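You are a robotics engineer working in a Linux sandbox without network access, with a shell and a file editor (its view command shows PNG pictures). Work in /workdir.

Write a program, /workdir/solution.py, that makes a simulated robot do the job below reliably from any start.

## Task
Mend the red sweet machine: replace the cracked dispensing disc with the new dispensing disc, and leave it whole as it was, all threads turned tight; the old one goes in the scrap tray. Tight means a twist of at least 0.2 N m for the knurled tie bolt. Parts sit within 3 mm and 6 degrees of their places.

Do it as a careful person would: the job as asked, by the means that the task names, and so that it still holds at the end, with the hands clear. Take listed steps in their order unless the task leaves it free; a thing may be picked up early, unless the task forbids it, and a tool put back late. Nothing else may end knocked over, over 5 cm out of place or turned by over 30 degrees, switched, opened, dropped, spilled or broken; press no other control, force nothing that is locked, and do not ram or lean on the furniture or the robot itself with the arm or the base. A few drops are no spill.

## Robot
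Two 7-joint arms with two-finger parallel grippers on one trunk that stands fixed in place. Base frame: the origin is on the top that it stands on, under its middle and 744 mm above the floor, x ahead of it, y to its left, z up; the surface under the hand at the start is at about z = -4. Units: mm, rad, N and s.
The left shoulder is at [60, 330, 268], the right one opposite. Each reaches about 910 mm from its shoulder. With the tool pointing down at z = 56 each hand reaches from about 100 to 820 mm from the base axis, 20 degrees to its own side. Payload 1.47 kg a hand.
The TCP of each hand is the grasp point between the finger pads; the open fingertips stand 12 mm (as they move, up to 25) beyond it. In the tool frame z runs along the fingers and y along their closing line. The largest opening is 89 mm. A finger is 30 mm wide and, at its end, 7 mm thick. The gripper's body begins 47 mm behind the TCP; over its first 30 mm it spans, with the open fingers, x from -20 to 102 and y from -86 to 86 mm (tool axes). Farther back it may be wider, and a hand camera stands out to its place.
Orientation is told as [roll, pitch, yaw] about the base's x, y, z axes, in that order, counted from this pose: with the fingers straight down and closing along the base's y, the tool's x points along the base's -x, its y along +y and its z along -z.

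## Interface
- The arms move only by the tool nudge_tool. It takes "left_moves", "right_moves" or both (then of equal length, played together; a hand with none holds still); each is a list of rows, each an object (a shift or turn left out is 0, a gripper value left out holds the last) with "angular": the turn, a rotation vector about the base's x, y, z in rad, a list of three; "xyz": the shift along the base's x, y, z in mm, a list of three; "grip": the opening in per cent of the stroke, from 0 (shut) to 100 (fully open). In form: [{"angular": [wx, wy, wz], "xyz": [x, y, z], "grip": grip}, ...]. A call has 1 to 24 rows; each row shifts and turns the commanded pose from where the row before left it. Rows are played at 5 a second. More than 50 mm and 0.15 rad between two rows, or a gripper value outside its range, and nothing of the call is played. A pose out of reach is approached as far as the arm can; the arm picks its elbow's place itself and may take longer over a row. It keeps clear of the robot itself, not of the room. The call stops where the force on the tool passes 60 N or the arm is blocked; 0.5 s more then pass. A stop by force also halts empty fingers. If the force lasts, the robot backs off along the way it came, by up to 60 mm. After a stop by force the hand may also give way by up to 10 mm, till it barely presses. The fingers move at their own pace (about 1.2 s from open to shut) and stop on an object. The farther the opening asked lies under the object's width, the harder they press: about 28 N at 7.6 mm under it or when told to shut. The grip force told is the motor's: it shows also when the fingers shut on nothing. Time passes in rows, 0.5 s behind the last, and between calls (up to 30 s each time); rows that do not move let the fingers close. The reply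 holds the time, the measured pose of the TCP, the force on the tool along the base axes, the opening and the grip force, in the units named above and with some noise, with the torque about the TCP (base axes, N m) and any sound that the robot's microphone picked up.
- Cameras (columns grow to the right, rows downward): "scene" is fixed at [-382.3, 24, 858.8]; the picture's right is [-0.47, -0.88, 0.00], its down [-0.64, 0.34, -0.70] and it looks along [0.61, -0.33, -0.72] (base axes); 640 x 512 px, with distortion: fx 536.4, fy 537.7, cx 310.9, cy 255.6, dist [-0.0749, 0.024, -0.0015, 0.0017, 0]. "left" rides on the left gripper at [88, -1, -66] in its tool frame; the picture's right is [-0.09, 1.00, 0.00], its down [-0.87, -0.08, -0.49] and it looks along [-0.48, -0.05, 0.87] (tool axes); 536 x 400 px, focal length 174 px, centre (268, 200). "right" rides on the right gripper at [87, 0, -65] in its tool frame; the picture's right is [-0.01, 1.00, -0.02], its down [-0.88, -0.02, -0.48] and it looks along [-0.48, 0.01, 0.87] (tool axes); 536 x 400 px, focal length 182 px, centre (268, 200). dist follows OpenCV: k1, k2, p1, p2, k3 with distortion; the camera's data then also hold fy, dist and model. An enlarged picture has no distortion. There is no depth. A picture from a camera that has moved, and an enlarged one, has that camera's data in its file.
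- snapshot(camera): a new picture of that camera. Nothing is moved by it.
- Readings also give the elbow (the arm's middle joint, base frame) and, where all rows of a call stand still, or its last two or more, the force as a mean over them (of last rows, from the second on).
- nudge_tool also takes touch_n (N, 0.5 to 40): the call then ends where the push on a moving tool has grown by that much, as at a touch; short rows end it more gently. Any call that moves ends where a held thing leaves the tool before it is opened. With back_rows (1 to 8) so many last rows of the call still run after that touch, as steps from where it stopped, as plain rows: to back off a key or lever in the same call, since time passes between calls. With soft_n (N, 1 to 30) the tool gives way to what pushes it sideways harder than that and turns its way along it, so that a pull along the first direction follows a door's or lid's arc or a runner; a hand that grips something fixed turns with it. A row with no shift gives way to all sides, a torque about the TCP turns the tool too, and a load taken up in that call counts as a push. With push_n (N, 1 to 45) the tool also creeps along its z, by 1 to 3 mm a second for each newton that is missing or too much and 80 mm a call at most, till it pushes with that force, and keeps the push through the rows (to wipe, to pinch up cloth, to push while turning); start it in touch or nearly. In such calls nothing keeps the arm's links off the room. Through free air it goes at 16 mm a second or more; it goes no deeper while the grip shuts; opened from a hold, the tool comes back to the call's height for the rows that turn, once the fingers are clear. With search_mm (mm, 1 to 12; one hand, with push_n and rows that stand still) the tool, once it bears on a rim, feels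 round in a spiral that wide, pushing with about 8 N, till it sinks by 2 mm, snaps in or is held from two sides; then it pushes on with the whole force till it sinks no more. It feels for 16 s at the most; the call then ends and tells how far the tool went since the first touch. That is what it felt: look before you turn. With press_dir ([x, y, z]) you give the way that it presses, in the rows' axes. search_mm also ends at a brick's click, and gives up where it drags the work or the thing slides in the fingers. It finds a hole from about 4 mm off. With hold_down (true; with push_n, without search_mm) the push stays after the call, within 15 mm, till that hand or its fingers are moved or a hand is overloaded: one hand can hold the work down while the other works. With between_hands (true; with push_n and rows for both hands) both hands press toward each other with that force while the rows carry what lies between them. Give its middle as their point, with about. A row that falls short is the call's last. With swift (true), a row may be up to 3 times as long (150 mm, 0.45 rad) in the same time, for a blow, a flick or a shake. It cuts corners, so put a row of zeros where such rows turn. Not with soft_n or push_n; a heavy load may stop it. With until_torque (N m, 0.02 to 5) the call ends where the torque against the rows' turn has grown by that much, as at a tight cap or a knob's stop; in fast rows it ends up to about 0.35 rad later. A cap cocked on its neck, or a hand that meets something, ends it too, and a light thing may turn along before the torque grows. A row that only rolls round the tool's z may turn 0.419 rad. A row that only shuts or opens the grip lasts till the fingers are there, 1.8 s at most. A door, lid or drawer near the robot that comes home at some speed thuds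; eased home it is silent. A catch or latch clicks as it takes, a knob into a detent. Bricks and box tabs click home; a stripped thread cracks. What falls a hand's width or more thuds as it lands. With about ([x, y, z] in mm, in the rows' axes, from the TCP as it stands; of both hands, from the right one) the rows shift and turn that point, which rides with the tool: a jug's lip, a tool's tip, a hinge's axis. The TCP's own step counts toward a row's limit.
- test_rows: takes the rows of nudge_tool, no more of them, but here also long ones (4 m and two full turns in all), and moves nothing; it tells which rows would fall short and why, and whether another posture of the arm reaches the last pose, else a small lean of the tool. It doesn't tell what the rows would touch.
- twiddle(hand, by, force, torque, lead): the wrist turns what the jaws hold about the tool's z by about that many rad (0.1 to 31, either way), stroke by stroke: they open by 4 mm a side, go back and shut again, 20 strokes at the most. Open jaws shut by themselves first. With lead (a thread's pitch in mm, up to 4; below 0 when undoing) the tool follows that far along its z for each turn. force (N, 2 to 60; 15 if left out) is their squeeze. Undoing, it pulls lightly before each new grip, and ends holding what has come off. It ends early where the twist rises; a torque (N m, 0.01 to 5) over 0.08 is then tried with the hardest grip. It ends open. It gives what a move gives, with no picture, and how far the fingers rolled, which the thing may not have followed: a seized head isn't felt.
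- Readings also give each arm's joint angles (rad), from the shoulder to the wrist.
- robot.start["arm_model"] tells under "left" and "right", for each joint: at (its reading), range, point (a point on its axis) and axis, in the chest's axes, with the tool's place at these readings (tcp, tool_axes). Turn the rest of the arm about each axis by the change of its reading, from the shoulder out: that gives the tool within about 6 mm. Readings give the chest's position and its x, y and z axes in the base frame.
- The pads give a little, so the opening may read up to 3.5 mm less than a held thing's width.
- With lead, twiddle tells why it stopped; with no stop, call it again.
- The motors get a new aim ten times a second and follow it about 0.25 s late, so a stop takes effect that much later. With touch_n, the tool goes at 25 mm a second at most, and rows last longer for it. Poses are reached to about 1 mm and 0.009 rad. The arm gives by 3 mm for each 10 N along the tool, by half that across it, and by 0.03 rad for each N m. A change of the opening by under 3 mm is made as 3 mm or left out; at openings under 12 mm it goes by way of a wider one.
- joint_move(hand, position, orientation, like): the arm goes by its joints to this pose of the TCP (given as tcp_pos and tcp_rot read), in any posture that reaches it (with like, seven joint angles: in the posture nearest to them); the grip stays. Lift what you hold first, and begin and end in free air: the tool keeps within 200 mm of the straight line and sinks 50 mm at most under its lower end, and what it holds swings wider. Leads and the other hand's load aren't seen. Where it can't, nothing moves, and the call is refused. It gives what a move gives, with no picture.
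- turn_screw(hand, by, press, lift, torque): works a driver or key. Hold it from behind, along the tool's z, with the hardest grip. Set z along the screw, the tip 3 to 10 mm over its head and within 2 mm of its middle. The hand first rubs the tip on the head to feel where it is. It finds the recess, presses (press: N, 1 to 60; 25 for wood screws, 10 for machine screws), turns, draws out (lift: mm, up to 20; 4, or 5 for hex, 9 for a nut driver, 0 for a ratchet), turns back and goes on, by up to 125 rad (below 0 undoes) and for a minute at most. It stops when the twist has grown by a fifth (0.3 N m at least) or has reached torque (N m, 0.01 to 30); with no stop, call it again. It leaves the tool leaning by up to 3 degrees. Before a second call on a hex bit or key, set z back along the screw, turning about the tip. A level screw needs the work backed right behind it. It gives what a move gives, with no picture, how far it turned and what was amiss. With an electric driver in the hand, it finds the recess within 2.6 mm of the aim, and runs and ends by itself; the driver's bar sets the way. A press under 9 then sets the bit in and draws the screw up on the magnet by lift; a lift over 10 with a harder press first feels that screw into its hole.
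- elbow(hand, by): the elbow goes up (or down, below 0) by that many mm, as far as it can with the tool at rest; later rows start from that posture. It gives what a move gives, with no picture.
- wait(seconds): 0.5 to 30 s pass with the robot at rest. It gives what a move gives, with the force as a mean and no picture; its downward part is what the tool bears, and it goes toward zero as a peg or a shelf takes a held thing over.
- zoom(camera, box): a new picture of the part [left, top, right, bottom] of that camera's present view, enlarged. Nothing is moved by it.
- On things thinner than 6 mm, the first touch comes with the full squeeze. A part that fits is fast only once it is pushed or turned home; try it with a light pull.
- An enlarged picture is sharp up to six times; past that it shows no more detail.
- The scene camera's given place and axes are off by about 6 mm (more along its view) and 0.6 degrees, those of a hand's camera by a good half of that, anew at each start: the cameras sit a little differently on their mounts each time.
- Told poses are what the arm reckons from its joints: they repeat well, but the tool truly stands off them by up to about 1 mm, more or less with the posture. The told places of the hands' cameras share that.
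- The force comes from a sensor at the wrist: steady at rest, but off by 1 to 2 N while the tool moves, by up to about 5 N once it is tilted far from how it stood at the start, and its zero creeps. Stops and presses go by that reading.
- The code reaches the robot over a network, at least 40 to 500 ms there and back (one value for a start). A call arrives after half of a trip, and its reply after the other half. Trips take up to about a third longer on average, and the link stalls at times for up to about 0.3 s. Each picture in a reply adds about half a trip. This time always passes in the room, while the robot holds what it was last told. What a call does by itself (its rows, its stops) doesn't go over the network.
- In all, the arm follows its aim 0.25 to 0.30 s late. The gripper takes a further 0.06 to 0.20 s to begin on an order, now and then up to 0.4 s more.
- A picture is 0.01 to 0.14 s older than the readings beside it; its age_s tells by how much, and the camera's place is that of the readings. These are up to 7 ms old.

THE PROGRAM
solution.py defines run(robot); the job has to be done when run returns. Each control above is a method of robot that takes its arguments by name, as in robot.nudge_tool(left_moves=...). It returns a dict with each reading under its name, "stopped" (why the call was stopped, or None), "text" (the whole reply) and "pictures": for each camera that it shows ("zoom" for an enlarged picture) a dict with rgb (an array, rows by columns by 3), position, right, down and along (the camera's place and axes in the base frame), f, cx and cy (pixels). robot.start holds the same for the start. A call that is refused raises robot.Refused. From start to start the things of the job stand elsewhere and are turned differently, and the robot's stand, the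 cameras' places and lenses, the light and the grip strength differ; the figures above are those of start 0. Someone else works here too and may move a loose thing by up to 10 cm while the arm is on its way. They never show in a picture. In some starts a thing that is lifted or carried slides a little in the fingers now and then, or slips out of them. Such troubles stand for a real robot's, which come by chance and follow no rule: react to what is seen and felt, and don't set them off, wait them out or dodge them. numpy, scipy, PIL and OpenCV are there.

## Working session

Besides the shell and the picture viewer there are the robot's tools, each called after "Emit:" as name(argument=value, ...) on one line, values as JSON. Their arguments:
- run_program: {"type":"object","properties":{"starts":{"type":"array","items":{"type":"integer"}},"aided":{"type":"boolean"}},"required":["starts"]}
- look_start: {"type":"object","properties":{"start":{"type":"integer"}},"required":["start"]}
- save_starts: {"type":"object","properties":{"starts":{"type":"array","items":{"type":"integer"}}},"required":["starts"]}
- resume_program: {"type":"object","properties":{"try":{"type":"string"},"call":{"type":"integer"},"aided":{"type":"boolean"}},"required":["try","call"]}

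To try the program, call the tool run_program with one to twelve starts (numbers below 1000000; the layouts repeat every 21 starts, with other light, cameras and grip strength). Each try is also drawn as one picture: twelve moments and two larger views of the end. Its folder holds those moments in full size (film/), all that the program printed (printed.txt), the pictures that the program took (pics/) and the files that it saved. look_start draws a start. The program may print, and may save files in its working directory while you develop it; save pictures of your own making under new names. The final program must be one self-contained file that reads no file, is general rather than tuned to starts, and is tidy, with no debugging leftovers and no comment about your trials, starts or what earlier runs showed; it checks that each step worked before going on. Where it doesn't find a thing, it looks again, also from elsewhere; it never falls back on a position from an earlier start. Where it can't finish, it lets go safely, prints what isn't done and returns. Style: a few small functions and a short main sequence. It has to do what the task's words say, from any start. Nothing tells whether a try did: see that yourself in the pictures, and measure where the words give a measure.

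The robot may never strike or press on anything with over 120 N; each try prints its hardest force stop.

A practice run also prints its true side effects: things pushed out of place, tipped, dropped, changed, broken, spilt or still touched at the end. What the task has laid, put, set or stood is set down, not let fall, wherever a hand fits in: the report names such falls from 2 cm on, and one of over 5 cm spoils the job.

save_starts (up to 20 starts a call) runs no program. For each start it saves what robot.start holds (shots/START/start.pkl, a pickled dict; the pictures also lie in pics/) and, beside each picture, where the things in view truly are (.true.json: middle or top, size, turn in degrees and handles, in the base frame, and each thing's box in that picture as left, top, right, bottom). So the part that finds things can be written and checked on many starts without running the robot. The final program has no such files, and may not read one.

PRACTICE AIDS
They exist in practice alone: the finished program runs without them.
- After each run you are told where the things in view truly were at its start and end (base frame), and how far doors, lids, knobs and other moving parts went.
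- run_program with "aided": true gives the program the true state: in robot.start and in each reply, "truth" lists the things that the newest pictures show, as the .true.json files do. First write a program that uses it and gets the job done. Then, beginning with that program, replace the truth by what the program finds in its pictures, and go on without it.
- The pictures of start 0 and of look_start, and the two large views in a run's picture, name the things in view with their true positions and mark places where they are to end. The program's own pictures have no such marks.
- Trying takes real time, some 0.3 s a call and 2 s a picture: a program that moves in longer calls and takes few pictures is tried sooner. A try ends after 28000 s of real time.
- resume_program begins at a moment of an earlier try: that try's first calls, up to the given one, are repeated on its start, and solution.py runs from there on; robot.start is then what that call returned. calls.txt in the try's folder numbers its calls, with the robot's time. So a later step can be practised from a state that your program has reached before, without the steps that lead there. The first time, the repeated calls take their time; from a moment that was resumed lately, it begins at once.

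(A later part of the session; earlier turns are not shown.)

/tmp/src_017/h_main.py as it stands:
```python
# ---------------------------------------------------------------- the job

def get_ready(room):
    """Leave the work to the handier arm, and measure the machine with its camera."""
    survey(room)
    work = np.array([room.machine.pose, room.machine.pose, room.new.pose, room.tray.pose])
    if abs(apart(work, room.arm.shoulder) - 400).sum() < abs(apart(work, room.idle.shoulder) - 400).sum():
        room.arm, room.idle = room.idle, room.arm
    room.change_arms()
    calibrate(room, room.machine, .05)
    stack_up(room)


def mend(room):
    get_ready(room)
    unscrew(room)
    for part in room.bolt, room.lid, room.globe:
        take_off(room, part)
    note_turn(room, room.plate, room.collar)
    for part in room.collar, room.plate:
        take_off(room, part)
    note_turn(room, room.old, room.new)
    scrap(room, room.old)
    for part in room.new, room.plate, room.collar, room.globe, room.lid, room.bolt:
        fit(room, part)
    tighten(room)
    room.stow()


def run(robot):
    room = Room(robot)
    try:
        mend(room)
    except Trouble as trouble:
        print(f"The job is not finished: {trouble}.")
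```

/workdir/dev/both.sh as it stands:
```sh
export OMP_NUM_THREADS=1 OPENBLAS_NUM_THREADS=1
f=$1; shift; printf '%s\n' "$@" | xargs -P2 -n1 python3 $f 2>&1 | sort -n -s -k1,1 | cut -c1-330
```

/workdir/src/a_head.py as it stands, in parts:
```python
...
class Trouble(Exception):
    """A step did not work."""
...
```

```bash
cd /workdir; cat src/d_arm.py src/e_plan.py
```

```text
# ---------------------------------------------------------------- the arms

def fingertip(opening):
    """How far the fingertips stand beyond the TCP."""
    return np.sqrt(54.7 ** 2 - (opening / 2 - 9) ** 2) - 29.5


def hand_balls(opening):
    """Balls (x, y, z, radius) that fill the fingers, the gripper and its camera, in the tool frame."""
    y, tip = opening / 2, fingertip(opening)
    half = [(x, y + 5, tip - back, 9) for x in (-8, 8) for back in (8, 22, 38)]
    half += [(0, y + 18, tip - 58, 20), (0, y * .8 + 27, -62, 24), (0, 20, -80, 42), (0, 20, -115, 42)]
    pairs = [(x, y * sign, z, radius) for x, y, z, radius in half for sign in (1, -1)]
    return np.array(pairs + [(0, 0, -150, 46), (55, 0, -110, 25), (92, 0, -82, 34)])


FINGERS, IN_SIGHT, HAND = 12, 18, 23  # how many of these are fingers, show in the hand's camera, and are there in all
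ELBOW, WRIST = 14, 24  # among the arm's balls
ORDINARY = (-PI, -PI, -2, .45, -PI, -1, -PI), (PI, PI, 2, 4, PI, PI, PI)  # postures that the robot takes as asked
FOLDED = np.array([[0, 0, 0, PI, 0, 0, 0]])
# Balls that fill the folded right arm: joints before the ball, its place from the shoulder, its radius.
ARM_BALLS = np.array([
    (0, 0, 0, -255, 66), (0, -75, 0, -235, 32), (0, 0, 0, -200, 52), (0, 0, 0, -150, 52), (0, 0, 0, -100, 52),
    (1, 0, 5, -50, 54), (1, 0, 0, 0, 58), (2, 0, 70, 0, 60), (2, 0, 70, 55, 52), (2, 0, 66, 112, 56),
    (2, 0, 0, 115, 54), (2, 0, 0, 160, 50), (3, 0, 0, 205, 50), (3, 25, 5, 255, 52), (3, 52, 12, 293, 56),
    (4, 52, -68, 293, 54), (4, 90, -70, 250, 46), (4, 127, -62, 203, 50), (4, 130, 0, 195, 48), (4, 130, 0, 145, 46),
    (5, 130, 0, 90, 46), (5, 130, -25, 45, 44), (5, 130, -45, 0, 42), (5, 130, -45, -50, 48),
    (6, 130, 18, -50, 48), (6, 206, 0, -30, 50), (6, 206, 0, -85, 46), (6, 206, 0, -130, 46)])


class Linkage:
    """The geometry of one arm."""

    def __init__(self, side, start):
        self.side, self.model = side, {key: np.array(value) for key, value in start["arm_model"][side].items()}
        self.chest = frame(start["chest position"])
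        self.chest[:3, :3] = np.transpose(start["chest axes"])
        self.flange = frame(self.model["tcp"], Rotation.from_matrix(self.model["tool_axes"].T).as_rotvec())
        self.shoulder = self.chest @ frame(self.model["point"][1])
        self.low, self.high = np.clip(self.model["range"].T, *ORDINARY)
        self.links = ARM_BALLS[:, 0].astype(int)
        mirror = (1, 1 if side == "right" else -1, 1)
        balls = np.c_[ARM_BALLS[:, 1:4] * mirror + self.shoulder[:3, 3], np.ones(len(ARM_BALLS))]
        self.riders = inv(self.frames(FOLDED)[0, self.links]) @ balls[..., None]

    def frames(self, postures):
        """The motion of the base and of each link, and last the tool's pose."""
        chain = [np.tile(self.chest, (len(postures), 1, 1))]
        for point, axis, angles in zip(self.model["point"], self.model["axis"], (postures - self.model["at"]).T):
            joint = np.tile(np.eye(4), (len(postures), 1, 1))
            joint[:, :3, :3] = Rotation.from_rotvec(angles[:, None] * axis).as_matrix()
            joint[:, :3, 3] = point - joint[:, :3, :3] @ point
            chain.append(chain[-1] @ joint)
        return np.stack(chain + [chain[-1] @ self.flange], 1)

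    def steer(self, postures, poses, rounds):
        """The postures nearest to the given ones that bring the tool to the poses, and whether they do."""
        points = np.c_[self.model["point"], np.ones(7)][..., None]
        for _ in range(rounds):
            chain = self.frames(postures)
            tools, axes = chain[:, 8], (chain[:, :7, :3, :3] @ self.model["axis"][..., None])[..., 0]
            levers = tools[:, None, :3, 3] - (chain[:, :7, :3] @ points)[..., 0]
            turns = Rotation.from_matrix(poses[..., :3, :3] @ tools[:, :3, :3].swapaxes(1, 2)).as_rotvec()
            error = np.c_[(poses[..., :3, 3] - tools[:, :3, 3]) / 300, turns]
            effect = np.concatenate([np.cross(axes, levers) / 300, axes], 2)
            step = effect @ np.linalg.solve(effect.swapaxes(1, 2) @ effect + 1e-4 * np.eye(6), error[..., None])
            postures = postures + step[..., 0] / np.maximum(1, norm(step, axis=1))
        return postures, norm(error, axis=1) < .01

    def balls(self, postures, hand):
        """Places and radii of the balls that fill the arm and the hand."""
        chain = self.frames(postures)
        arm = (chain[:, self.links, :3] @ self.riders)[..., 0]
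        held = hand[:, :3] @ chain[:, 8, :3, :3].swapaxes(1, 2) + chain[:, 8, None, :3, 3]
        return np.float32(np.hstack([arm, held])), np.float32(np.r_[ARM_BALLS[:, 4], hand[:, 3]])


class Arm(Linkage):
    """One arm's controls and readings."""

    def __init__(self, side, robot):
        super().__init__(side, robot.start)
        self.robot, self.reply, self.load, self.camera_fix = robot, robot.start, None, None
        self.lens = View(robot.start["pictures"][side])
        self.lens.pose = inv(self.tool) @ self.lens.pose

    def read(self, name):
        return np.array(self.reply[f"{self.side}_{name}"])

    @property
    def tool(self):
        return frame(self.read("tcp_pos"), Rotation.from_euler("xyz", self.read("tcp_rot")).as_rotvec()) @ DOWN

    @property
    def posture(self):
        return self.read("joint angles")

    @property
    def opening(self):
        return float(self.read("grip_width"))

    @property
    def holding(self):
        return self.load is not None and self.opening > self.load.width * .4

    @property
    def hand(self):
        balls = hand_balls(self.opening)
        return balls if self.load is None else np.vstack([balls, self.load.balls(self.load.held)])

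    def call(self, control, **arguments):
        """Run a control. True if it ended at a touch or a twist that was asked for."""
        try:
            self.reply = getattr(self.robot, control)(**arguments)
        except self.robot.Refused as refusal:
            raise Refusal(f"a move was refused: {refusal}")
        stop = self.reply["stopped"] or ""
        if self.load and ("left the tool" in stop or not self.holding):
            raise Trouble(f"the {self.load.name} slipped out of the fingers")
        if stop and "asked" not in stop:
            raise Trouble(stop)
        return bool(stop)

    def nudge(self, shift, turn=(0, 0, 0), pace=40, swing=.14, opening=None, **stops):
        """Shift and turn the tool in even rows of at most `pace` and `swing`."""
        count = int(max(norm(shift) / pace, norm(turn) / swing)) + 1
        row = {"xyz": np.divide(shift, count).tolist(), "angular": np.divide(turn, count).tolist()}
        if opening:
            row["grip"] = opening / .89
        return any(self.call("nudge_tool", **{f"{self.side}_moves": [row] * min(24, left)}, **stops)
                   for left in range(count, 0, -24))

    def glide(self, pose, **options):
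        turn = Rotation.from_matrix(pose[:3, :3] @ self.tool[:3, :3].T).as_rotvec()
        return self.nudge(pose[:3, 3] - self.tool[:3, 3], turn, **options)

    def grip(self, opening):
        self.load = None
        self.call("nudge_tool", **{f"{self.side}_moves": [{"grip": opening / .89}]})

    def jump(self, posture):
        """Move by the joints. True if the arm then has this posture."""
        pose = self.frames(posture[None])[0, 8] @ DOWN
        try:
            self.call("joint_move", hand=self.side, position=pose[:3, 3].tolist(), like=posture.tolist(),
                      orientation=Rotation.from_matrix(pose[:3, :3]).as_euler("xyz").tolist())
        except Refusal:
            return False
        return np.ptp(self.balls(np.array([posture, self.posture]), self.hand)[0], axis=0).max() < 35

    def look(self, edges=None, margin=0):
        """A picture from this hand, enlarged around the given edges, with the hand's own shape masked."""
        if edges is None:
            view = View(self.robot.snapshot(camera=self.side)["pictures"][self.side])
        else:
            whole = np.array(self.lens.rgb.shape[1::-1])
            points = np.vstack([edges[:, 0] + margin * way for way in np.r_[np.eye(3), -np.eye(3)]])
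            pixels = self.lens.project(moved(points, inv(self.tool)))
            half = whole * np.clip(np.max((np.ptp(pixels, axis=0) + 16) / whole), 1 / 6, 1) / 2
            middle = np.clip((pixels.min(0) + pixels.max(0)) / 2, half, whole - half)
            box = np.r_[middle - half, middle + half].astype(int).tolist()
            view = View(self.robot.zoom(camera=self.side, box=box)["pictures"]["zoom"])
        if self.camera_fix is not None:
            view.pose = view.pose @ self.camera_fix
        fingers = hand_balls(self.opening)[:IN_SIGHT]
        view.hide(moved(fingers[:, :3], self.tool), fingers[:, 3])
        return view


# ---------------------------------------------------------------- getting about

class Room:
    """The things that are known, and ways for the working arm between them."""

    def __init__(self, robot):
        self.arm, self.idle = (Arm(side, robot) for side in SIDES)
        self.parts, fixed = machine_parts(), furnishings()
        self.bolt, self.lid, self.globe, self.collar, self.plate, self.old, self.new = self.parts
        self.table, self.wall, self.leaflet, self.tray, self.stand, self.machine, _ = fixed
        self.things, self.views = [*fixed, *self.parts], []

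    def home(self, part):
        return raised(self.machine.pose, part.seat * part.size) @ spin(part.yaw)

    def fitted(self, part):
        return apart(part.pose, self.machine.pose) < 30

    def pile(self, pose):
        """The table and what stands on it at this place."""
        loose = self.machine, self.tray, *self.parts
        return [self.table] + [thing for thing in loose if thing.pose is not None and apart(thing.pose, pose) < 50]

    def edge_gap(self, places):
        """How far places are inside the table's edges."""
        return (TABLE - abs(moved(places, inv(self.table.pose))[:, :2])).min(1)

    def distance(self, points, but=()):
        return np.min([thing.distance(points) for thing in self.things
                       if thing.pose is not None and thing is not self.arm.load and thing not in but], 0)

    def clearance(self, postures, hand, touched=()):
        """The working arm's least gap in each posture. Fingers and load may meet the things in `touched`."""
        centres, radii = self.arm.balls(postures, hand)
        links = np.r_[self.arm.links, np.full(len(hand), 8)]
        tips = (links == 8) & ~np.isin(np.arange(len(links)) - len(ARM_BALLS), range(FINGERS, HAND))
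        rest = (links > 1) & ~tips
        others, other_radii = self.idle.balls(self.idle.posture[None], self.idle.hand)
        own = separations(centres, radii, centres[:, :len(ARM_BALLS)], radii[:len(ARM_BALLS)])
        gaps = [self.distance(centres[:, rest]) - radii[rest], self.distance(centres[:, tips], touched) - radii[tips],
                separations(centres, radii, others, other_radii).min(2) - 35,
                centres[:, ELBOW, 2:] - (centres[:, WRIST, 2:] + self.arm.shoulder[2, 3]) / 2,
                own[:, links[:, None] - self.arm.links > 2],
                (np.minimum(postures - self.arm.low, self.arm.high - postures) - .12) * 200]
        return np.hstack(gaps).min(1)

    def entries(self, paths, hand, touched=(), tries=6):
        """For each path of tool poses, the best posture from which the arm can follow it, and its cost (inf if none)."""
        arm, every = self.arm, np.repeat(paths, tries, 0)
        bearing = np.arctan2(*(every[:, 0, 1::-1, 3] - arm.shoulder[1::-1, 3]).T)
        seeds = rng.normal((0, 0, 0, 2, 0, 1.3, 0), (.7, .5, .7, .4, .7, .5, 1.5), (len(every), 7))
        seeds[:, 0] += bearing * arm.model["axis"][0, 2]
        seeds[::tries] = arm.posture
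        first, reached = arm.steer(seeds, every[:, 0], 14)
        first = (first + PI) % (2 * PI) - PI
        postures, gaps = first.copy(), np.where(reached, 30., -1)
        for poses in every.swapaxes(0, 1):
            live = gaps > 0
            if live.any():
                postures[live], reached = arm.steer(postures[live], poses[live], 3)
                gaps[live] = np.minimum(gaps[live], self.clearance(postures[live], hand, touched)) * reached
        costs = norm(first - arm.posture, axis=1) * .3 + abs(first[:, [2, 4]]).sum(1) * .3 + (30 - gaps) / 8
        costs = np.where(gaps > 0, costs, np.inf).reshape(-1, tries)
        return first.reshape(-1, tries, 7)[np.arange(len(paths)), costs.argmin(1)], costs.min(1)

    def route(self, goal, stride):
        """Postures, at most `stride` apart, that lead the working arm clear of everything to the goal."""
        arm, hand = self.arm, self.arm.hand
        ends = np.array([arm.posture, goal])
        for count, spread, needed in ((2, .3, 15), (150, .3, 15), (300, .5, 12), (300, .4, 6), (600, .8, 6), (600, .6, 1)):
            nodes = self.waypoints(ends, count, spread)
            nodes = np.vstack([ends, nodes[self.clearance(nodes, hand) > needed]])
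            lengths = norm((nodes[:, None] - nodes) * (1, 1.5, 1, 1, .7, .7, .3), axis=2) + .5
            lengths[lengths > stride], sound = np.inf, set()
            for _ in range(300):
                before, way = dijkstra(lengths, indices=1, return_predecessors=True)[1], [0]
                while before[way[-1]] >= 0:
                    way.append(before[way[-1]])
                legs = set(zip(way, way[1:]))
                for a, b in legs - sound:
                    if self.passable(nodes[a], nodes[b], hand, needed):
                        sound.add((a, b))
                    else:
                        lengths[a, b] = lengths[b, a] = np.inf
                if legs <= sound:
                    break
            if legs and legs <= sound:
                return nodes[way[1:]]
        raise Refusal("no clear way was found for the arm")

    def waypoints(self, ends, count, spread):
        """Random postures around the way between two, in which a load keeps about the lean that it has at either end."""
        postures = np.linspace(*ends, count) + rng.normal(0, spread, (count, 7))
        poses, level = self.arm.frames(postures)[:, 8], np.repeat(self.arm.frames(ends)[:, 8], count // 2, 0)
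        for pose, like in zip(poses, level):
            pose[:3, :3] = (spin(yaw_of(pose) - yaw_of(like)) @ like)[:3, :3]
        return self.arm.steer(postures, poses, 2)[0] if self.arm.load and spread < .6 else postures

    def passable(self, start, end, hand, needed):
        """Is a joint move clear, but for leaving tight ends, and does the tool stay near the straight line?"""
        postures = np.linspace(start, end, 3 + int(norm(end - start) / .06))
        places, gaps = self.arm.frames(postures)[:, 8, :3, 3], self.clearance(postures, hand)
        ramp = np.arange(len(gaps)) / 2 - 3
        return (norm(places - np.linspace(*places[[0, -1]], len(places)), axis=1).max() < 150
                and places[:, 2].min() > places[[0, -1], 2].min() - 35
                and all(gaps > np.minimum(gaps[0] + ramp, gaps[-1] + ramp[::-1]).clip(None, needed)))

    def travel(self, goal):
        """Go to a posture. Where the robot refuses a leg or takes another posture, go on in shorter legs."""
        for stride in 9, 2.5, 2, 2, 1.7:
            if all(map(self.arm.jump, self.route(goal, stride))):
                return
        raise Refusal("the arm does not take the posture that it needs")

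    def visit(self, paths, hand=None, touched=(), extra=0):
        """Go to the start of the handiest of these paths. Gives its number, or None if none can be reached."""
        postures, costs = self.entries(np.array(paths), self.arm.hand if hand is None else hand, touched, 12)
        while np.isfinite(costs).any():
            best = np.argmin(costs + extra)
            try:
                self.travel(postures[best])
                return best
            except Refusal:
                costs[norm((postures - postures[best])[:, :4], axis=1) < 1] = np.inf

    def stow(self):
        """Bring the working arm up and away from the work."""
        poses = np.array([self.arm.shoulder @ spin(angle) @ frame((out, 0, up)) @ DOWN
                          for angle, out, up in product(around(18), (240, 330), (130, 230))])
        work = [self.machine.pose, self.tray.pose, self.idle.shoulder, self.new.pose]
        nearness = np.min([apart(poses, pose) for pose in work if pose is not None], 0)
        self.visit(poses[:, None], extra=-(np.minimum(nearness, 450) + np.minimum(apart(poses, work[0]), 550)) / 60)

    def swap(self):
        self.arm, self.idle = self.idle, self.arm

    def change_arms(self):
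        self.stow()
        self.swap()


def separations(centres, radii, others, other_radii):
    squares = (centres ** 2).sum(2)[..., None] + (others ** 2).sum(2)[:, None] - 2 * centres @ others.swapaxes(1, 2)
    return np.sqrt(abs(squares)) - radii[:, None] - other_radii
```

```bash
cd /workdir; cat src/f_find.py src/g_work.py src/h_main.py
```

```text
# ---------------------------------------------------------------- finding things

def look_around(room):
    """Pictures all round from both hands, by rolling the wrists where they stand."""
    for _ in SIDES:
        arm, start = room.arm, room.arm.posture
        rolls = (start[6] + around(4)[1:] + PI) % (2 * PI) - PI
        room.views.append(arm.look())
        for roll in sorted(np.clip(rolls, -2.8, 2.8), key=lambda roll: -roll * start[6]):
            if room.passable(arm.posture, np.r_[start[:6], roll], arm.hand, -35) and arm.jump(np.r_[start[:6], roll]):
                room.views.append(arm.look())
        room.swap()


def vantages(place, distances, tilts, yaws=around(12)):
    """Tool poses that point at a place, each as a path of one step."""
    return np.array([[frame(place) @ spin(yaw) @ lean(tilt) @ DOWN @ frame(-distance * UP)]
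                     for distance, tilt, yaw in product(distances, tilts, yaws)])


def find_table(room):
    def bears_robot(guesses):
        feet = (np.array([0, 60 + 330j, 60 - 330j]) - guesses[:, :2] @ [[1], [1j]]) * np.exp(-1j * guesses[:, 3:4])
        return ((abs(feet.real) < TABLE[0] - 25) & (abs(feet.imag) < TABLE[1] - 25)).all(1)

    look_around(room)
    best, score = search(room.views, room.table.outline, (-750, -750, -5, 0, 1), (750, 750, -5, PI, 1), 14, 5, bears_robot)
    if score < room.table.least:
        for arm in room.arm, room.idle:
            arm.nudge(20 * UP, (0, .1, 0))
        raise Trouble("the table's edges were not found")
    room.table.pose = frame(best[:3]) @ spin(best[3])


def find_on_table(room, thing, views, slack):
    """Search the free part of the table for a thing of unknown size."""
    def free(guesses):
        return (room.edge_gap(guesses[:, :3]) > border) & (room.distance(guesses[:, :3] + 8 * UP, [room.table]) > 12)

    middle, reach, border = room.table.pose[:3, 3], (780, 780, 6), 1.3 * norm(thing.outline[:, 0, :2], axis=1).mean()
    best, score = search(views, thing.outline, (*middle - reach, 0, .93), (*middle + reach, thing.repeat, 1.07), slack, 3, free)
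    if score > thing.least * (1 if len(views) > 2 else 1.4):
        thing.pose, thing.size = frame(best[:3]) @ spin(best[3]), best[4]


def look_for(room, machine):
    """Find the table, the wall behind it and everything that stands on it."""
    find_table(room)
    sought = {machine: 8, room.leaflet: 16, room.new: 5, room.tray: 8, room.stand: 6}
    for thing, slack in sought.items():
        if thing.pose is None:
            find_on_table(room, thing, room.views, slack)
    laid_out = [thing.pose for thing in (machine, room.new, room.stand) if thing.pose is not None]
    room.wall.pose = room.table.pose @ spin(PI * (sum((inv(room.table.pose) @ pose)[1, 3] for pose in laid_out) > 0))
    zones = [room.table.pose @ frame((x, y, 0)) for x, y in product((-400, 0, 400), (-200, 200))]
    for zone in sorted(zones, key=lambda zone: -apart(zone, room.arm.tool) - apart(zone, room.idle.tool)):
        missing = [thing for thing in sought if thing.pose is None]
        if missing and apart(zone, room.idle.shoulder) < apart(zone, room.arm.shoulder):
            room.swap()
        if missing and room.visit(vantages(zone[:3, 3], (430, 520), (0, .3, .6))) is not None:
            room.views.append(room.arm.look())
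            for thing in missing:
                find_on_table(room, thing, room.views[-1:], sought[thing])
    for thing in machine, room.new, room.tray:
        if thing.pose is None:
            raise Trouble(f"the {thing.name} was not found")
    stack_up(room)
    return True


def stack_up(room):
    """Take the parts' sizes and places, and the table's height, from the whole machine's."""
    for part in room.parts:
        part.size = room.machine.size
        if part is not room.new:
            part.pose = room.home(part)
    room.bolt.pose[2, 3] -= THREAD
    for thing in room.table, room.tray, room.new:
        thing.pose[2, 3] = room.machine.pose[2, 3]


def adjust(views, thing, size_spread):
    """Fit a thing's pose and size, together with how the camera really sits, to views from several sides."""
    found = [locate(view, thing.edges(), (25, 25, 25), .3 * bool(thing.repeat)) for view in views]
    shown = [(view, thing.edges(change @ thing.pose)) for view, (change, score) in zip(views, found) if score > thing.least]
    if len(shown) < 4:
        raise Trouble(f"the {thing.name} was not seen from enough sides")

    def model(x):
        edges = placed(thing.outline * (thing.size + x[4]), frame(x[:3]) @ thing.pose @ spin(x[3]))
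        return [(view, placed(edges, view.pose @ inv(view.pose @ frame(x[5:8], x[8:])))) for view, _ in shown]

    spread = np.array([9, 9, 9, .1 * bool(thing.repeat), size_spread] + [3] * 3 + [.006] * 3)
    x = refine(model, spread, (3, 4, 3, 2), shown)
    thing.pose, thing.size = frame(x[:3]) @ thing.pose @ spin(x[3]), thing.size + x[4]
    return frame(x[5:8], x[8:])


def calibrate(room, thing, size_spread=0):
    """Measure a thing from near and far and from all round, and so correct the working arm's camera."""
    arm, views = room.arm, []
    top, first = thing.pose[:3, 3] + thing.outline[:, 0, 2].max() * thing.size * UP, yaw_of(arm.tool)
    for turn, distance, tilt in ((0, 230, .2), (1, 45, .1), (2, 120, .7), (3.1, 140, -.15), (4.1, 45, .2), (5.2, 110, -.1)):
        if room.visit(vantages(top, [distance], (tilt, tilt + .15), first + turn + np.linspace(-.5, .5, 5))) is None:
            room.visit(vantages(top, (distance, distance + 30), (tilt, .3)))
        views.append(arm.look(thing.edges(), 15))
    arm.camera_fix = adjust(views, thing, size_spread)


def measure(room, thing, reach=12, twist=.25):
    """Look closely at a thing where it is thought to be, and correct its pose. False if it isn't there."""
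    edges, depth = thing.edges(), 5 * (thing is not room.tray)
    if thing is room.bolt:  # its shaft may be hidden, and it is too thin to tell its distance
        edges, depth = edges[edges[:, 0, 2] > thing.pose[2, 3] - 16 * (not room.fitted(thing))], 0
    if thing is room.plate and apart(thing.pose, room.collar.pose) < 30:  # the collar hides its rim
        edges = np.vstack([edges[norm(thing.outline[:, 0, :2], axis=1) < 44], room.collar.edges()])
    change, score = locate(room.arm.look(edges, reach), edges, (reach, reach, depth), twist * bool(thing.repeat), thing.loose)
    if score < 1.3 * thing.least:
        return False
    thing.pose = change @ thing.pose
    if thing in room.parts[1:] and abs(thing.pose[2, 3] - room.home(thing)[2, 3]) < 4:
        follow(room, thing)
    return True


def follow(room, part):
    """Correct the machine's place by that of a part that sits in it."""
    off = part.pose[:2, 3] - room.machine.pose[:2, 3]
    play = min(.6, norm(off) / 2) if part.repeat else 4
    for thing in room.pile(room.machine.pose)[1:]:
        if thing is not part:
            thing.pose[:2, 3] += off * max(0, 1 - play / (norm(off) + 1e-9))


def inspect(room, thing, **options):
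    """Go over a thing and measure it."""
    top = thing.edges()[:, 0]
    middle = np.r_[top[:, :2].mean(0), top[:, 2].max()]
    return room.visit(vantages(middle, (110, 160), (.1, .4, .7))) is not None and measure(room, thing, **options)


def find_again(room, thing):
    """Search for a thing that has slipped or been moved, ever more widely and from one side after another."""
    def free(guesses):
        return room.distance(guesses[:, :3] + 8 * UP, (room.table, room.tray, room.machine, thing)) > 0

    last, lying = thing.pose, thing.edges(thing.lying(0 * UP, 0))
    middle = np.r_[last[:2, 3], room.table.pose[2, 3]]
    for attempt, reach in enumerate((170, 170, 300, 500, 700)):
        room.visit(vantages(middle, (280, 360), (0, .25, .5)), extra=rng.uniform(0, 4, 72))
        best, score = search([room.arm.look()], lying, (*middle - (reach, reach, 0), 0, 1),
                             (*middle + (reach, reach, 4), thing.repeat, 1), 4 + thing.loose, 1 + thing.loose, free)
        thing.pose = thing.lying(best[:3], best[3] if thing.repeat else yaw_of(last))
        if score > thing.least * .7 and inspect(room, thing):
            return
        thing.pose = last
        if last[2, 3] > middle[2] + 60 and inspect(room, thing, reach=20 + 25 * attempt, twist=thing.repeat / 2):
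            return
    raise Trouble(f"the {thing.name} is lost")


def make_sure(room, thing, **options):
    if not inspect(room, thing, **options):
        find_again(room, thing)


def measure_held(room, part):
    """See how the carried part has slid or turned between the pads."""
    tool = room.arm.tool
    view = room.arm.look(part.edges(tool @ part.held), 8)
    pads, reach, twist = frame(turn=(PI / 2, 0, 0)), (12, 12, 1), .25
    if part is room.bolt:  # only a slide along it shows
        pads, reach, twist = inv(part.held), (0, 0, 10), 0
    view.pose = pads @ inv(tool) @ view.pose
    change, score = locate(view, part.edges(pads @ part.held), reach, twist)
    if score < 1.3 * part.least:
        raise Trouble(f"the {part.name} hangs askew")
    part.held = inv(pads) @ change @ pads @ part.held


# ---------------------------------------------------------------- moving parts

def parking(room, part, toward=None):
    """Poses for a part on bare table, roomy and near the machine."""
    grid = np.array([(x, y, 0.) for x, y in product(range(-640, 640, 20), range(-400, 401, 20))])
    spots, busy = moved(grid, room.table.pose), np.ones(len(grid))
    for view in room.views:
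        pixels, _, seen = view.trace(np.stack([spots, 0 * spots + UP, 0 * spots + UP], 1))
        clutter = cv2.blur(view.strength + (view.rgb.min(2) > 235) * np.float32(.05), (41, 41))
        busy = np.where(seen, np.minimum(busy, clutter[tuple(pixels.astype(int).T[::-1])]), busy)
    outs = [norm(spots[:, :2] - arm.shoulder[:2, 3], axis=1) for arm in (room.arm, room.idle)]
    gap = np.min([room.distance(spots + 12 * UP, (room.table, part)), room.edge_gap(spots) - 15, outs[1] - 110], 0)
    costs = (norm(spots - (room.machine.pose if toward is None else toward)[:3, 3], axis=1) + 4 * np.maximum(0, 110 - gap)
             + 2 * np.maximum(0, abs(outs[0] - 430) - 150) + 3000 * np.minimum(busy, .1))
    costs[gap < 80], chosen = np.inf, []
    while len(chosen) < 10 and np.isfinite(costs).any():
        chosen.append(spots[costs.argmin()])
        costs[norm(spots - chosen[-1], axis=1) < 70] = np.inf
    centred = frame((55 * (part is room.bolt), 0, 0)) @ part.lying(0 * UP, 0)
    return [(frame(spot) @ spin(yaw) @ centred, rank * .25) for rank, spot in enumerate(chosen) for yaw in around(8) + rank]


def descents(part, poses):
    """The upright paths by which the tool comes down to these poses."""
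    heights = np.linspace(max(115, part.rise * part.size + 22), 0, 5)
    return np.stack([raised(poses, height) for height in heights], 1)


def loaded_hand(part, grasp):
    return np.vstack([hand_balls(part.opening), part.balls(inv(grasp))])


def best_goal(room, part, grasp, goals):
    """Of the (pose, cost) goals, the handiest for this grasp: its cost, its pose and the posture above it."""
    poses, extra = map(np.array, zip(*goals))
    postures, costs = room.entries(descents(part, poses @ grasp), loaded_hand(part, grasp), room.pile(poses[0]) + [part])
    best = np.argmin(costs + extra)
    return costs[best] + extra[best], poses[best], postures[best]


def plan_move(room, part, goals):
    """A grasp that suits both ends: (posture above the part, its turn, grasp, goal, posture above the goal) or None."""
    turns = np.array([spin(angle) for angle in around(18 if part is room.bolt and room.fitted(part) else 1)])
    picks, plans = [], []
    for grasp in part.grasps:
        postures, costs = room.entries(descents(part, part.pose @ turns @ grasp), hand_balls(part.opening), room.pile(part.pose), 24)
        picks += [(cost + 4 * np.arccos(-grasp[2, 2].clip(-1, 1)), posture, turn, grasp)
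                  for cost, posture, turn in zip(costs, postures, turns) if cost < np.inf]
    for cost, posture, turn, grasp in sorted(picks, key=lambda pick: pick[0]):
        more, goal, above = best_goal(room, part, grasp, goals)
        if more < np.inf:
            plans.append((cost + more, posture, turn, grasp, goal, above))
        if len(plans) * len(goals) > 150:
            break
    return min(plans, key=lambda plan: plan[0])[1:] if plans else None


def descend(arm, part, pose):
    """Bring the open fingers down around a part, by touch once they are close."""
    arm.glide(raised(pose, 22), opening=part.opening)
    if arm.glide(pose, pace=4, touch_n=4):
        if arm.tool[2, 3] > pose[2, 3] + 3.5:
            raise Trouble(f"the fingers met something above the {part.name}")
        arm.nudge(2 * UP)


def pick(room, part, grasp):
    """From above a part: go down, take it and lift it."""
    arm, over = room.arm, room.arm.tool[2, 3]
    descend(arm, part, part.pose @ grasp)
    arm.grip(0)
    if abs(arm.opening - part.width * part.size) > 2.9:
        part.lost = True
        raise Trouble(f"the fingers did not close on the {part.name}")
    part.held, arm.load = inv(arm.tool) @ part.pose, part
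    part.held[1, 3] = inv(grasp)[1, 3]
    arm.nudge((over - arm.tool[2, 3]) * UP, pace=14)


def let_go(room, part, pose):
    """Open, note where the part now is, and rise."""
    part.pose = pose
    room.arm.grip(part.opening)
    room.arm.nudge(110 * UP, pace=30)


def lay_down(room, goal, leeway=22):
    """Set the carried part down by touch, unless it lands more than `leeway` too high."""
    arm, part = room.arm, room.arm.load
    pose = goal @ inv(part.held)
    arm.glide(raised(pose, 45), pace=30)
    if not arm.nudge(-60 * UP, pace=3, touch_n=3) or arm.tool[2, 3] > pose[2, 3] + leeway:
        raise Trouble(f"the place for the {part.name} is not as it was seen")
    let_go(room, part, goal)


def seat(room, goal):
    """Lower the carried part into the machine by touch, feeling around where it lands too high."""
    arm, part = room.arm, room.arm.load
    measure_held(room, part)
    pose = goal @ inv(part.held)
    arm.glide(raised(pose, part.rise * part.size + 6), pace=30)
    for k in range(16):
        aim = pose[:2, 3] + .7 * np.sqrt(k) * np.array([np.cos(2.4 * k), np.sin(2.4 * k)])
        arm.nudge(np.r_[aim - arm.tool[:2, 3], 0])
        arm.nudge((pose[2, 3] - 5 - arm.tool[2, 3]) * UP, pace=2, touch_n=3)
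        if arm.tool[2, 3] < pose[2, 3] + 3.5:
            return let_go(room, part, goal)
        arm.nudge(3 * UP)
    raise Trouble(f"the {part.name} does not go into its seat")


def confirm(room, part):
    part.lost = not measure(room, part)
    if part.lost:
        raise Trouble(f"the {part.name} is not where it should be")


def recover(room):
    """After a mishap: get the hand clear, and put down what it still holds."""
    arm, part = room.arm, room.arm.load
    if part:
        under = arm.tool @ part.held
        part.pose, part.lost = part.lying(np.r_[under[:2, 3], room.table.pose[2, 3]], yaw_of(under)), True
        if room.fitted(part):
            part.pose = room.home(part)
    if not arm.holding:
        arm.grip(np.clip(arm.opening + 13, 24, 89))
    for _ in range(5):
        if min(room.distance(moved(arm.hand[:, :3], arm.tool), [room.wall]) - arm.hand[:, 3]) < 15:
            arm.nudge(40 * UP, pace=15)
    if arm.holding:
        elsewhere = [goal for goal in parking(room, part) if apart(goal[0], part.pose) > 100]
        cost, goal, above = best_goal(room, part, inv(part.held), elsewhere)
        if cost == np.inf:
            arm.nudge(-400 * UP, pace=4, touch_n=3)
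            return let_go(room, part, part.pose)
        room.travel(above)
        lay_down(room, goal, 50)


def move(room, part, targets):
    """Bring a part to one of targets(), or nearer to them. True once it is there."""
    if part.lost:
        find_again(room, part)
    plan = plan_move(room, part, targets())
    if not plan:
        room.change_arms()
        plan = plan_move(room, part, targets())
    direct = bool(plan)
    plan = plan or plan_move(room, part, parking(room, part, targets()[0][0]))
    if not plan:
        return False
    if room.arm.camera_fix is None:
        make_sure(room, part, reach=20)
        calibrate(room, part)
        return False
    posture, turn, grasp, goal, above = plan
    part.pose = part.pose @ turn
    room.travel(posture)
    confirm(room, part)
    pick(room, part, grasp)
    room.travel(above)
    fitting = apart(goal, room.machine.pose) < 30
    (seat if fitting else lay_down)(room, goal)
    confirm(room, part)
    square = part is room.bolt or abs(yaw_of(inv(goal) @ part.pose)) < .07
    return square and abs(part.pose[2, 3] - goal[2, 3]) < 3.5 if fitting else direct


def take_off(room, part):
    return move(room, part, lambda: parking(room, part))


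def fit(room, part):
    turns = around(18 if part is room.bolt else 3 if part is room.new else 1)
    return move(room, part, lambda: [(room.home(part) @ spin(turn), 0) for turn in turns])


def scrap(room, part):
    make_sure(room, room.tray)
    move(room, part, lambda: [(room.tray.pose @ frame((x, 0, 4)) @ spin(yaw), abs(x) / 15)
                              for x, yaw in product((0, -15, 15), around(18))])
    make_sure(room, room.tray)
    return all(abs((inv(room.tray.pose) @ part.pose)[:3, 3]) < (35, 25, 13))


def note_turn_of(room, part):
    """See how a part is turned in the machine. The collar is turned like the plate, the new disc like the old."""
    make_sure(room, part, twist=part.repeat / 2)
    for each in part, room.new if part is room.old else room.collar:
        each.yaw = yaw_of(part.pose)
        if room.fitted(each):
            each.pose = frame(each.pose[:3, 3]) @ spin(each.yaw)
    return True


# ---------------------------------------------------------------- the thread

def reach_knob(room, sense):
    """Put the open fingers around the knob from above. Gives the turn that one stroke can make."""
    arm, bolt = room.arm, room.bolt
    grasp = frame((fingertip(bolt.width) + 2.5) * UP) @ DOWN
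    if room.lid.lost:
        find_again(room, room.lid)
    for stroke in sense * np.array([5.6, 4.5, 3, 1.5]):
        turns = [spin(yaw) for yaw in around(36)]
        paths = [[raised(bolt.pose @ turn @ grasp, height) for height in (100, 50)]
                 + [bolt.pose @ turn @ spin(roll) @ grasp for roll in np.linspace(0, stroke, 14)] for turn in turns]
        chosen = room.visit(paths, hand_balls(bolt.opening), room.pile(bolt.pose))
        if chosen is not None:
            confirm(room, room.lid)
            bolt.pose[:2, 3] = room.machine.pose[:2, 3]
            descend(arm, bolt, bolt.pose @ turns[chosen] @ grasp)
            return stroke
    room.change_arms()
    calibrate(room, room.lid)
    raise Trouble("the knob was out of reach")


def strokes(room, sense):
    """Take hold of the knob for stroke after stroke. Gives each stroke's turn, and the turns made before it."""
    arm, bolt = room.arm, room.bolt
    longest = reach_knob(room, sense)
    start, turns = arm.tool, 0
    for stroke in [sense * 1.5] + [longest] * int(5 + 7 * 2 * PI / abs(longest)):  # a quarter turn centres the knob
        arm.grip(0)
        yield stroke * UP, turns
        arm.grip(bolt.opening)
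        made = (sense * (yaw_of(arm.tool) - yaw_of(start)) + .6) % (2 * PI) - .6
        turns += made / (2 * PI)
        arm.nudge(0 * UP, -sense * made * UP, swing=.41)
        arm.glide(raised(start, sense * min(THREAD, turns)))


def wind(arm, stroke, turns, **options):
    """One stroke along the thread. The first one presses on the knob."""
    if turns:
        return arm.nudge(stroke / (2 * PI), stroke, **options)
    return arm.nudge(0 * UP, stroke, push_n=HOLD_DOWN, **options)


def unscrew(room, bolt):
    """Turn the bolt out till a light pull meets nothing."""
    arm = room.arm
    for stroke, turns in strokes(room, 1):
        if turns > 4.5:
            slack = arm.read("force")[2]
            arm.nudge(2.5 * UP)
            pull = slack - arm.read("force")[2]
            arm.nudge(-2.5 * UP)
            if pull < 3:
                let_go(room, bolt, room.home(bolt))
                return True
        wind(arm, stroke, turns, swing=.41 if turns else .14)
    let_go(room, bolt, bolt.pose)
    return False


def tighten(room, bolt):
    """Screw the bolt in and twist it tight. Where its thread does not take, set it in anew."""
    arm, snug = room.arm, False
    for stroke, turns in strokes(room, -1):
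        if snug and turns < 3:
            break
        if snug and twist_tight(arm):
            let_go(room, bolt, raised(room.home(bolt), -THREAD))
            return True
        snug = not snug and wind(arm, stroke, turns, swing=.3 if turns < 3.5 else .14, until_torque=.13)
    let_go(room, bolt, bolt.pose)
    if snug:
        unscrew(room, bolt)
    fit(room, bolt)
    return False


def twist_tight(arm):
    """Twist till the wrist feels ample torque. Where the pads slip first, what they still hold has to be enough."""
    zero = arm.read("wrist_torque")[2]
    return (arm.nudge(0 * UP, -.7 * UP, swing=.03, push_n=HOLD_DOWN, until_torque=1.7 * TIGHT)
            or arm.read("wrist_torque")[2] - zero > 1.2 * TIGHT
            or arm.call("twiddle", hand=arm.side, by=.4, force=60, torque=1.1 * TIGHT, lead=1))


# ---------------------------------------------------------------- the job

def ease(room):
    """From how many sides the working arm gets at the knob, the new disc and the tray."""
    return np.prod([.1 + np.isfinite(room.entries(vantages(raised(thing.pose, 30)[:3, 3], (20, 100), (0, .6)),
                                                  hand_balls(40), room.pile(thing.pose))[1]).mean()
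                    for thing in (room.bolt, room.bolt, room.new, room.tray)])


def size_up(room, machine):
    """Leave the work to the handier arm, and measure the machine with its camera."""
    room.change_arms()
    first = ease(room)
    room.change_arms()
    if ease(room) < first:
        room.swap()
    calibrate(room, machine, .05)
    stack_up(room)
    for thing in room.new, room.tray:
        make_sure(room, thing, reach=20)
    return True


def persist(room, step, thing):
    """Take a step till it has worked, clearing up after each mishap."""
    for _ in range(8):
        try:
            if step(room, thing):
                return True
        except Trouble as trouble:
            print(f"Trying again: {trouble}.")
            for _ in range(3):
                with suppress(Trouble):
                    recover(room)
                    break
    return False


def run(robot):
    room = Room(robot)
    bolt, lid, globe, collar, plate, old, new = room.parts
    steps = [(look_for, room.machine), (size_up, room.machine), (unscrew, bolt),
             (take_off, bolt), (take_off, lid), (take_off, globe), (note_turn_of, plate),
             (take_off, collar), (take_off, plate), (note_turn_of, old), (scrap, old),
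             *((fit, part) for part in (new, plate, collar, globe, lid, bolt)), (tighten, bolt)]
    while steps and persist(room, *steps[0]):
        steps.pop(0)
    for step, thing in steps:
        print("Not done:", step.__name__.replace("_", " "), "the", thing.name)
```

```bash
cd /workdir; python3 - <<'E'
import sys; sys.path.insert(0,'dev'); from ed import *
sub('''    if score < 1.3 * part.least:
        raise Trouble(f"the {part.name} hangs askew")
    part.held = inv(pads) @ change @ pads @ part.held
''','''    if score > 1.3 * part.least:
        part.held = inv(pads) @ change @ pads @ part.held
    elif part is not room.bolt:
        raise Trouble(f"the {part.name} hangs askew")
''',1)
E
bash dev/build.sh dev/limit.py; cat dev/limit.py; cat dev/build.sh; time bash dev/both.sh dev/mock.py 43 44 2>&1 | tail -20
```

```text
1276 solution.py
_attempt = move; _C = dict(n=0)
def move(*a):
    _C['n'] += 1
    if _S['n'] > 620 or _C['n'] > 21: raise RuntimeError('budget')
    return _attempt(*a)
_call = Arm.call
def _limited(a, *b, **k):
    if _S['n'] > 640 or _S['n'] > 200 and _C['n'] == 0: raise RuntimeError('budget')
    return _call(a, *b, **k)
Arm.call = _limited
cd /workdir; cat src/*.py > solution.py; [ "$1" = clean ] || cat dev/hook.py "$@" >> solution.py; python3 -m py_compile solution.py && wc -l solution.py
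43  NOROUTE cal knob5.6 R:tie-50 R:lid0 R:glo0 R:col0 R:bru0 R:cra0 R:new0 R:bru0 R:col0 R:glo0 R:lid0 R:tie-50 knob-5.6 | jumps 60 rad 61 cpu 32
44  cal knob5.6 R:tie-50 R:lid0 R:glo0 R:col0 R:bru0 R:cra-17 R:new0 R:bru0 R:col0 R:glo0 R:lid0 R:tie-50 knob-5.6 | jumps 44 rad 67 cpu 24
real	0m32.531s
user	0m56.359s
sys	0m0.241s
```

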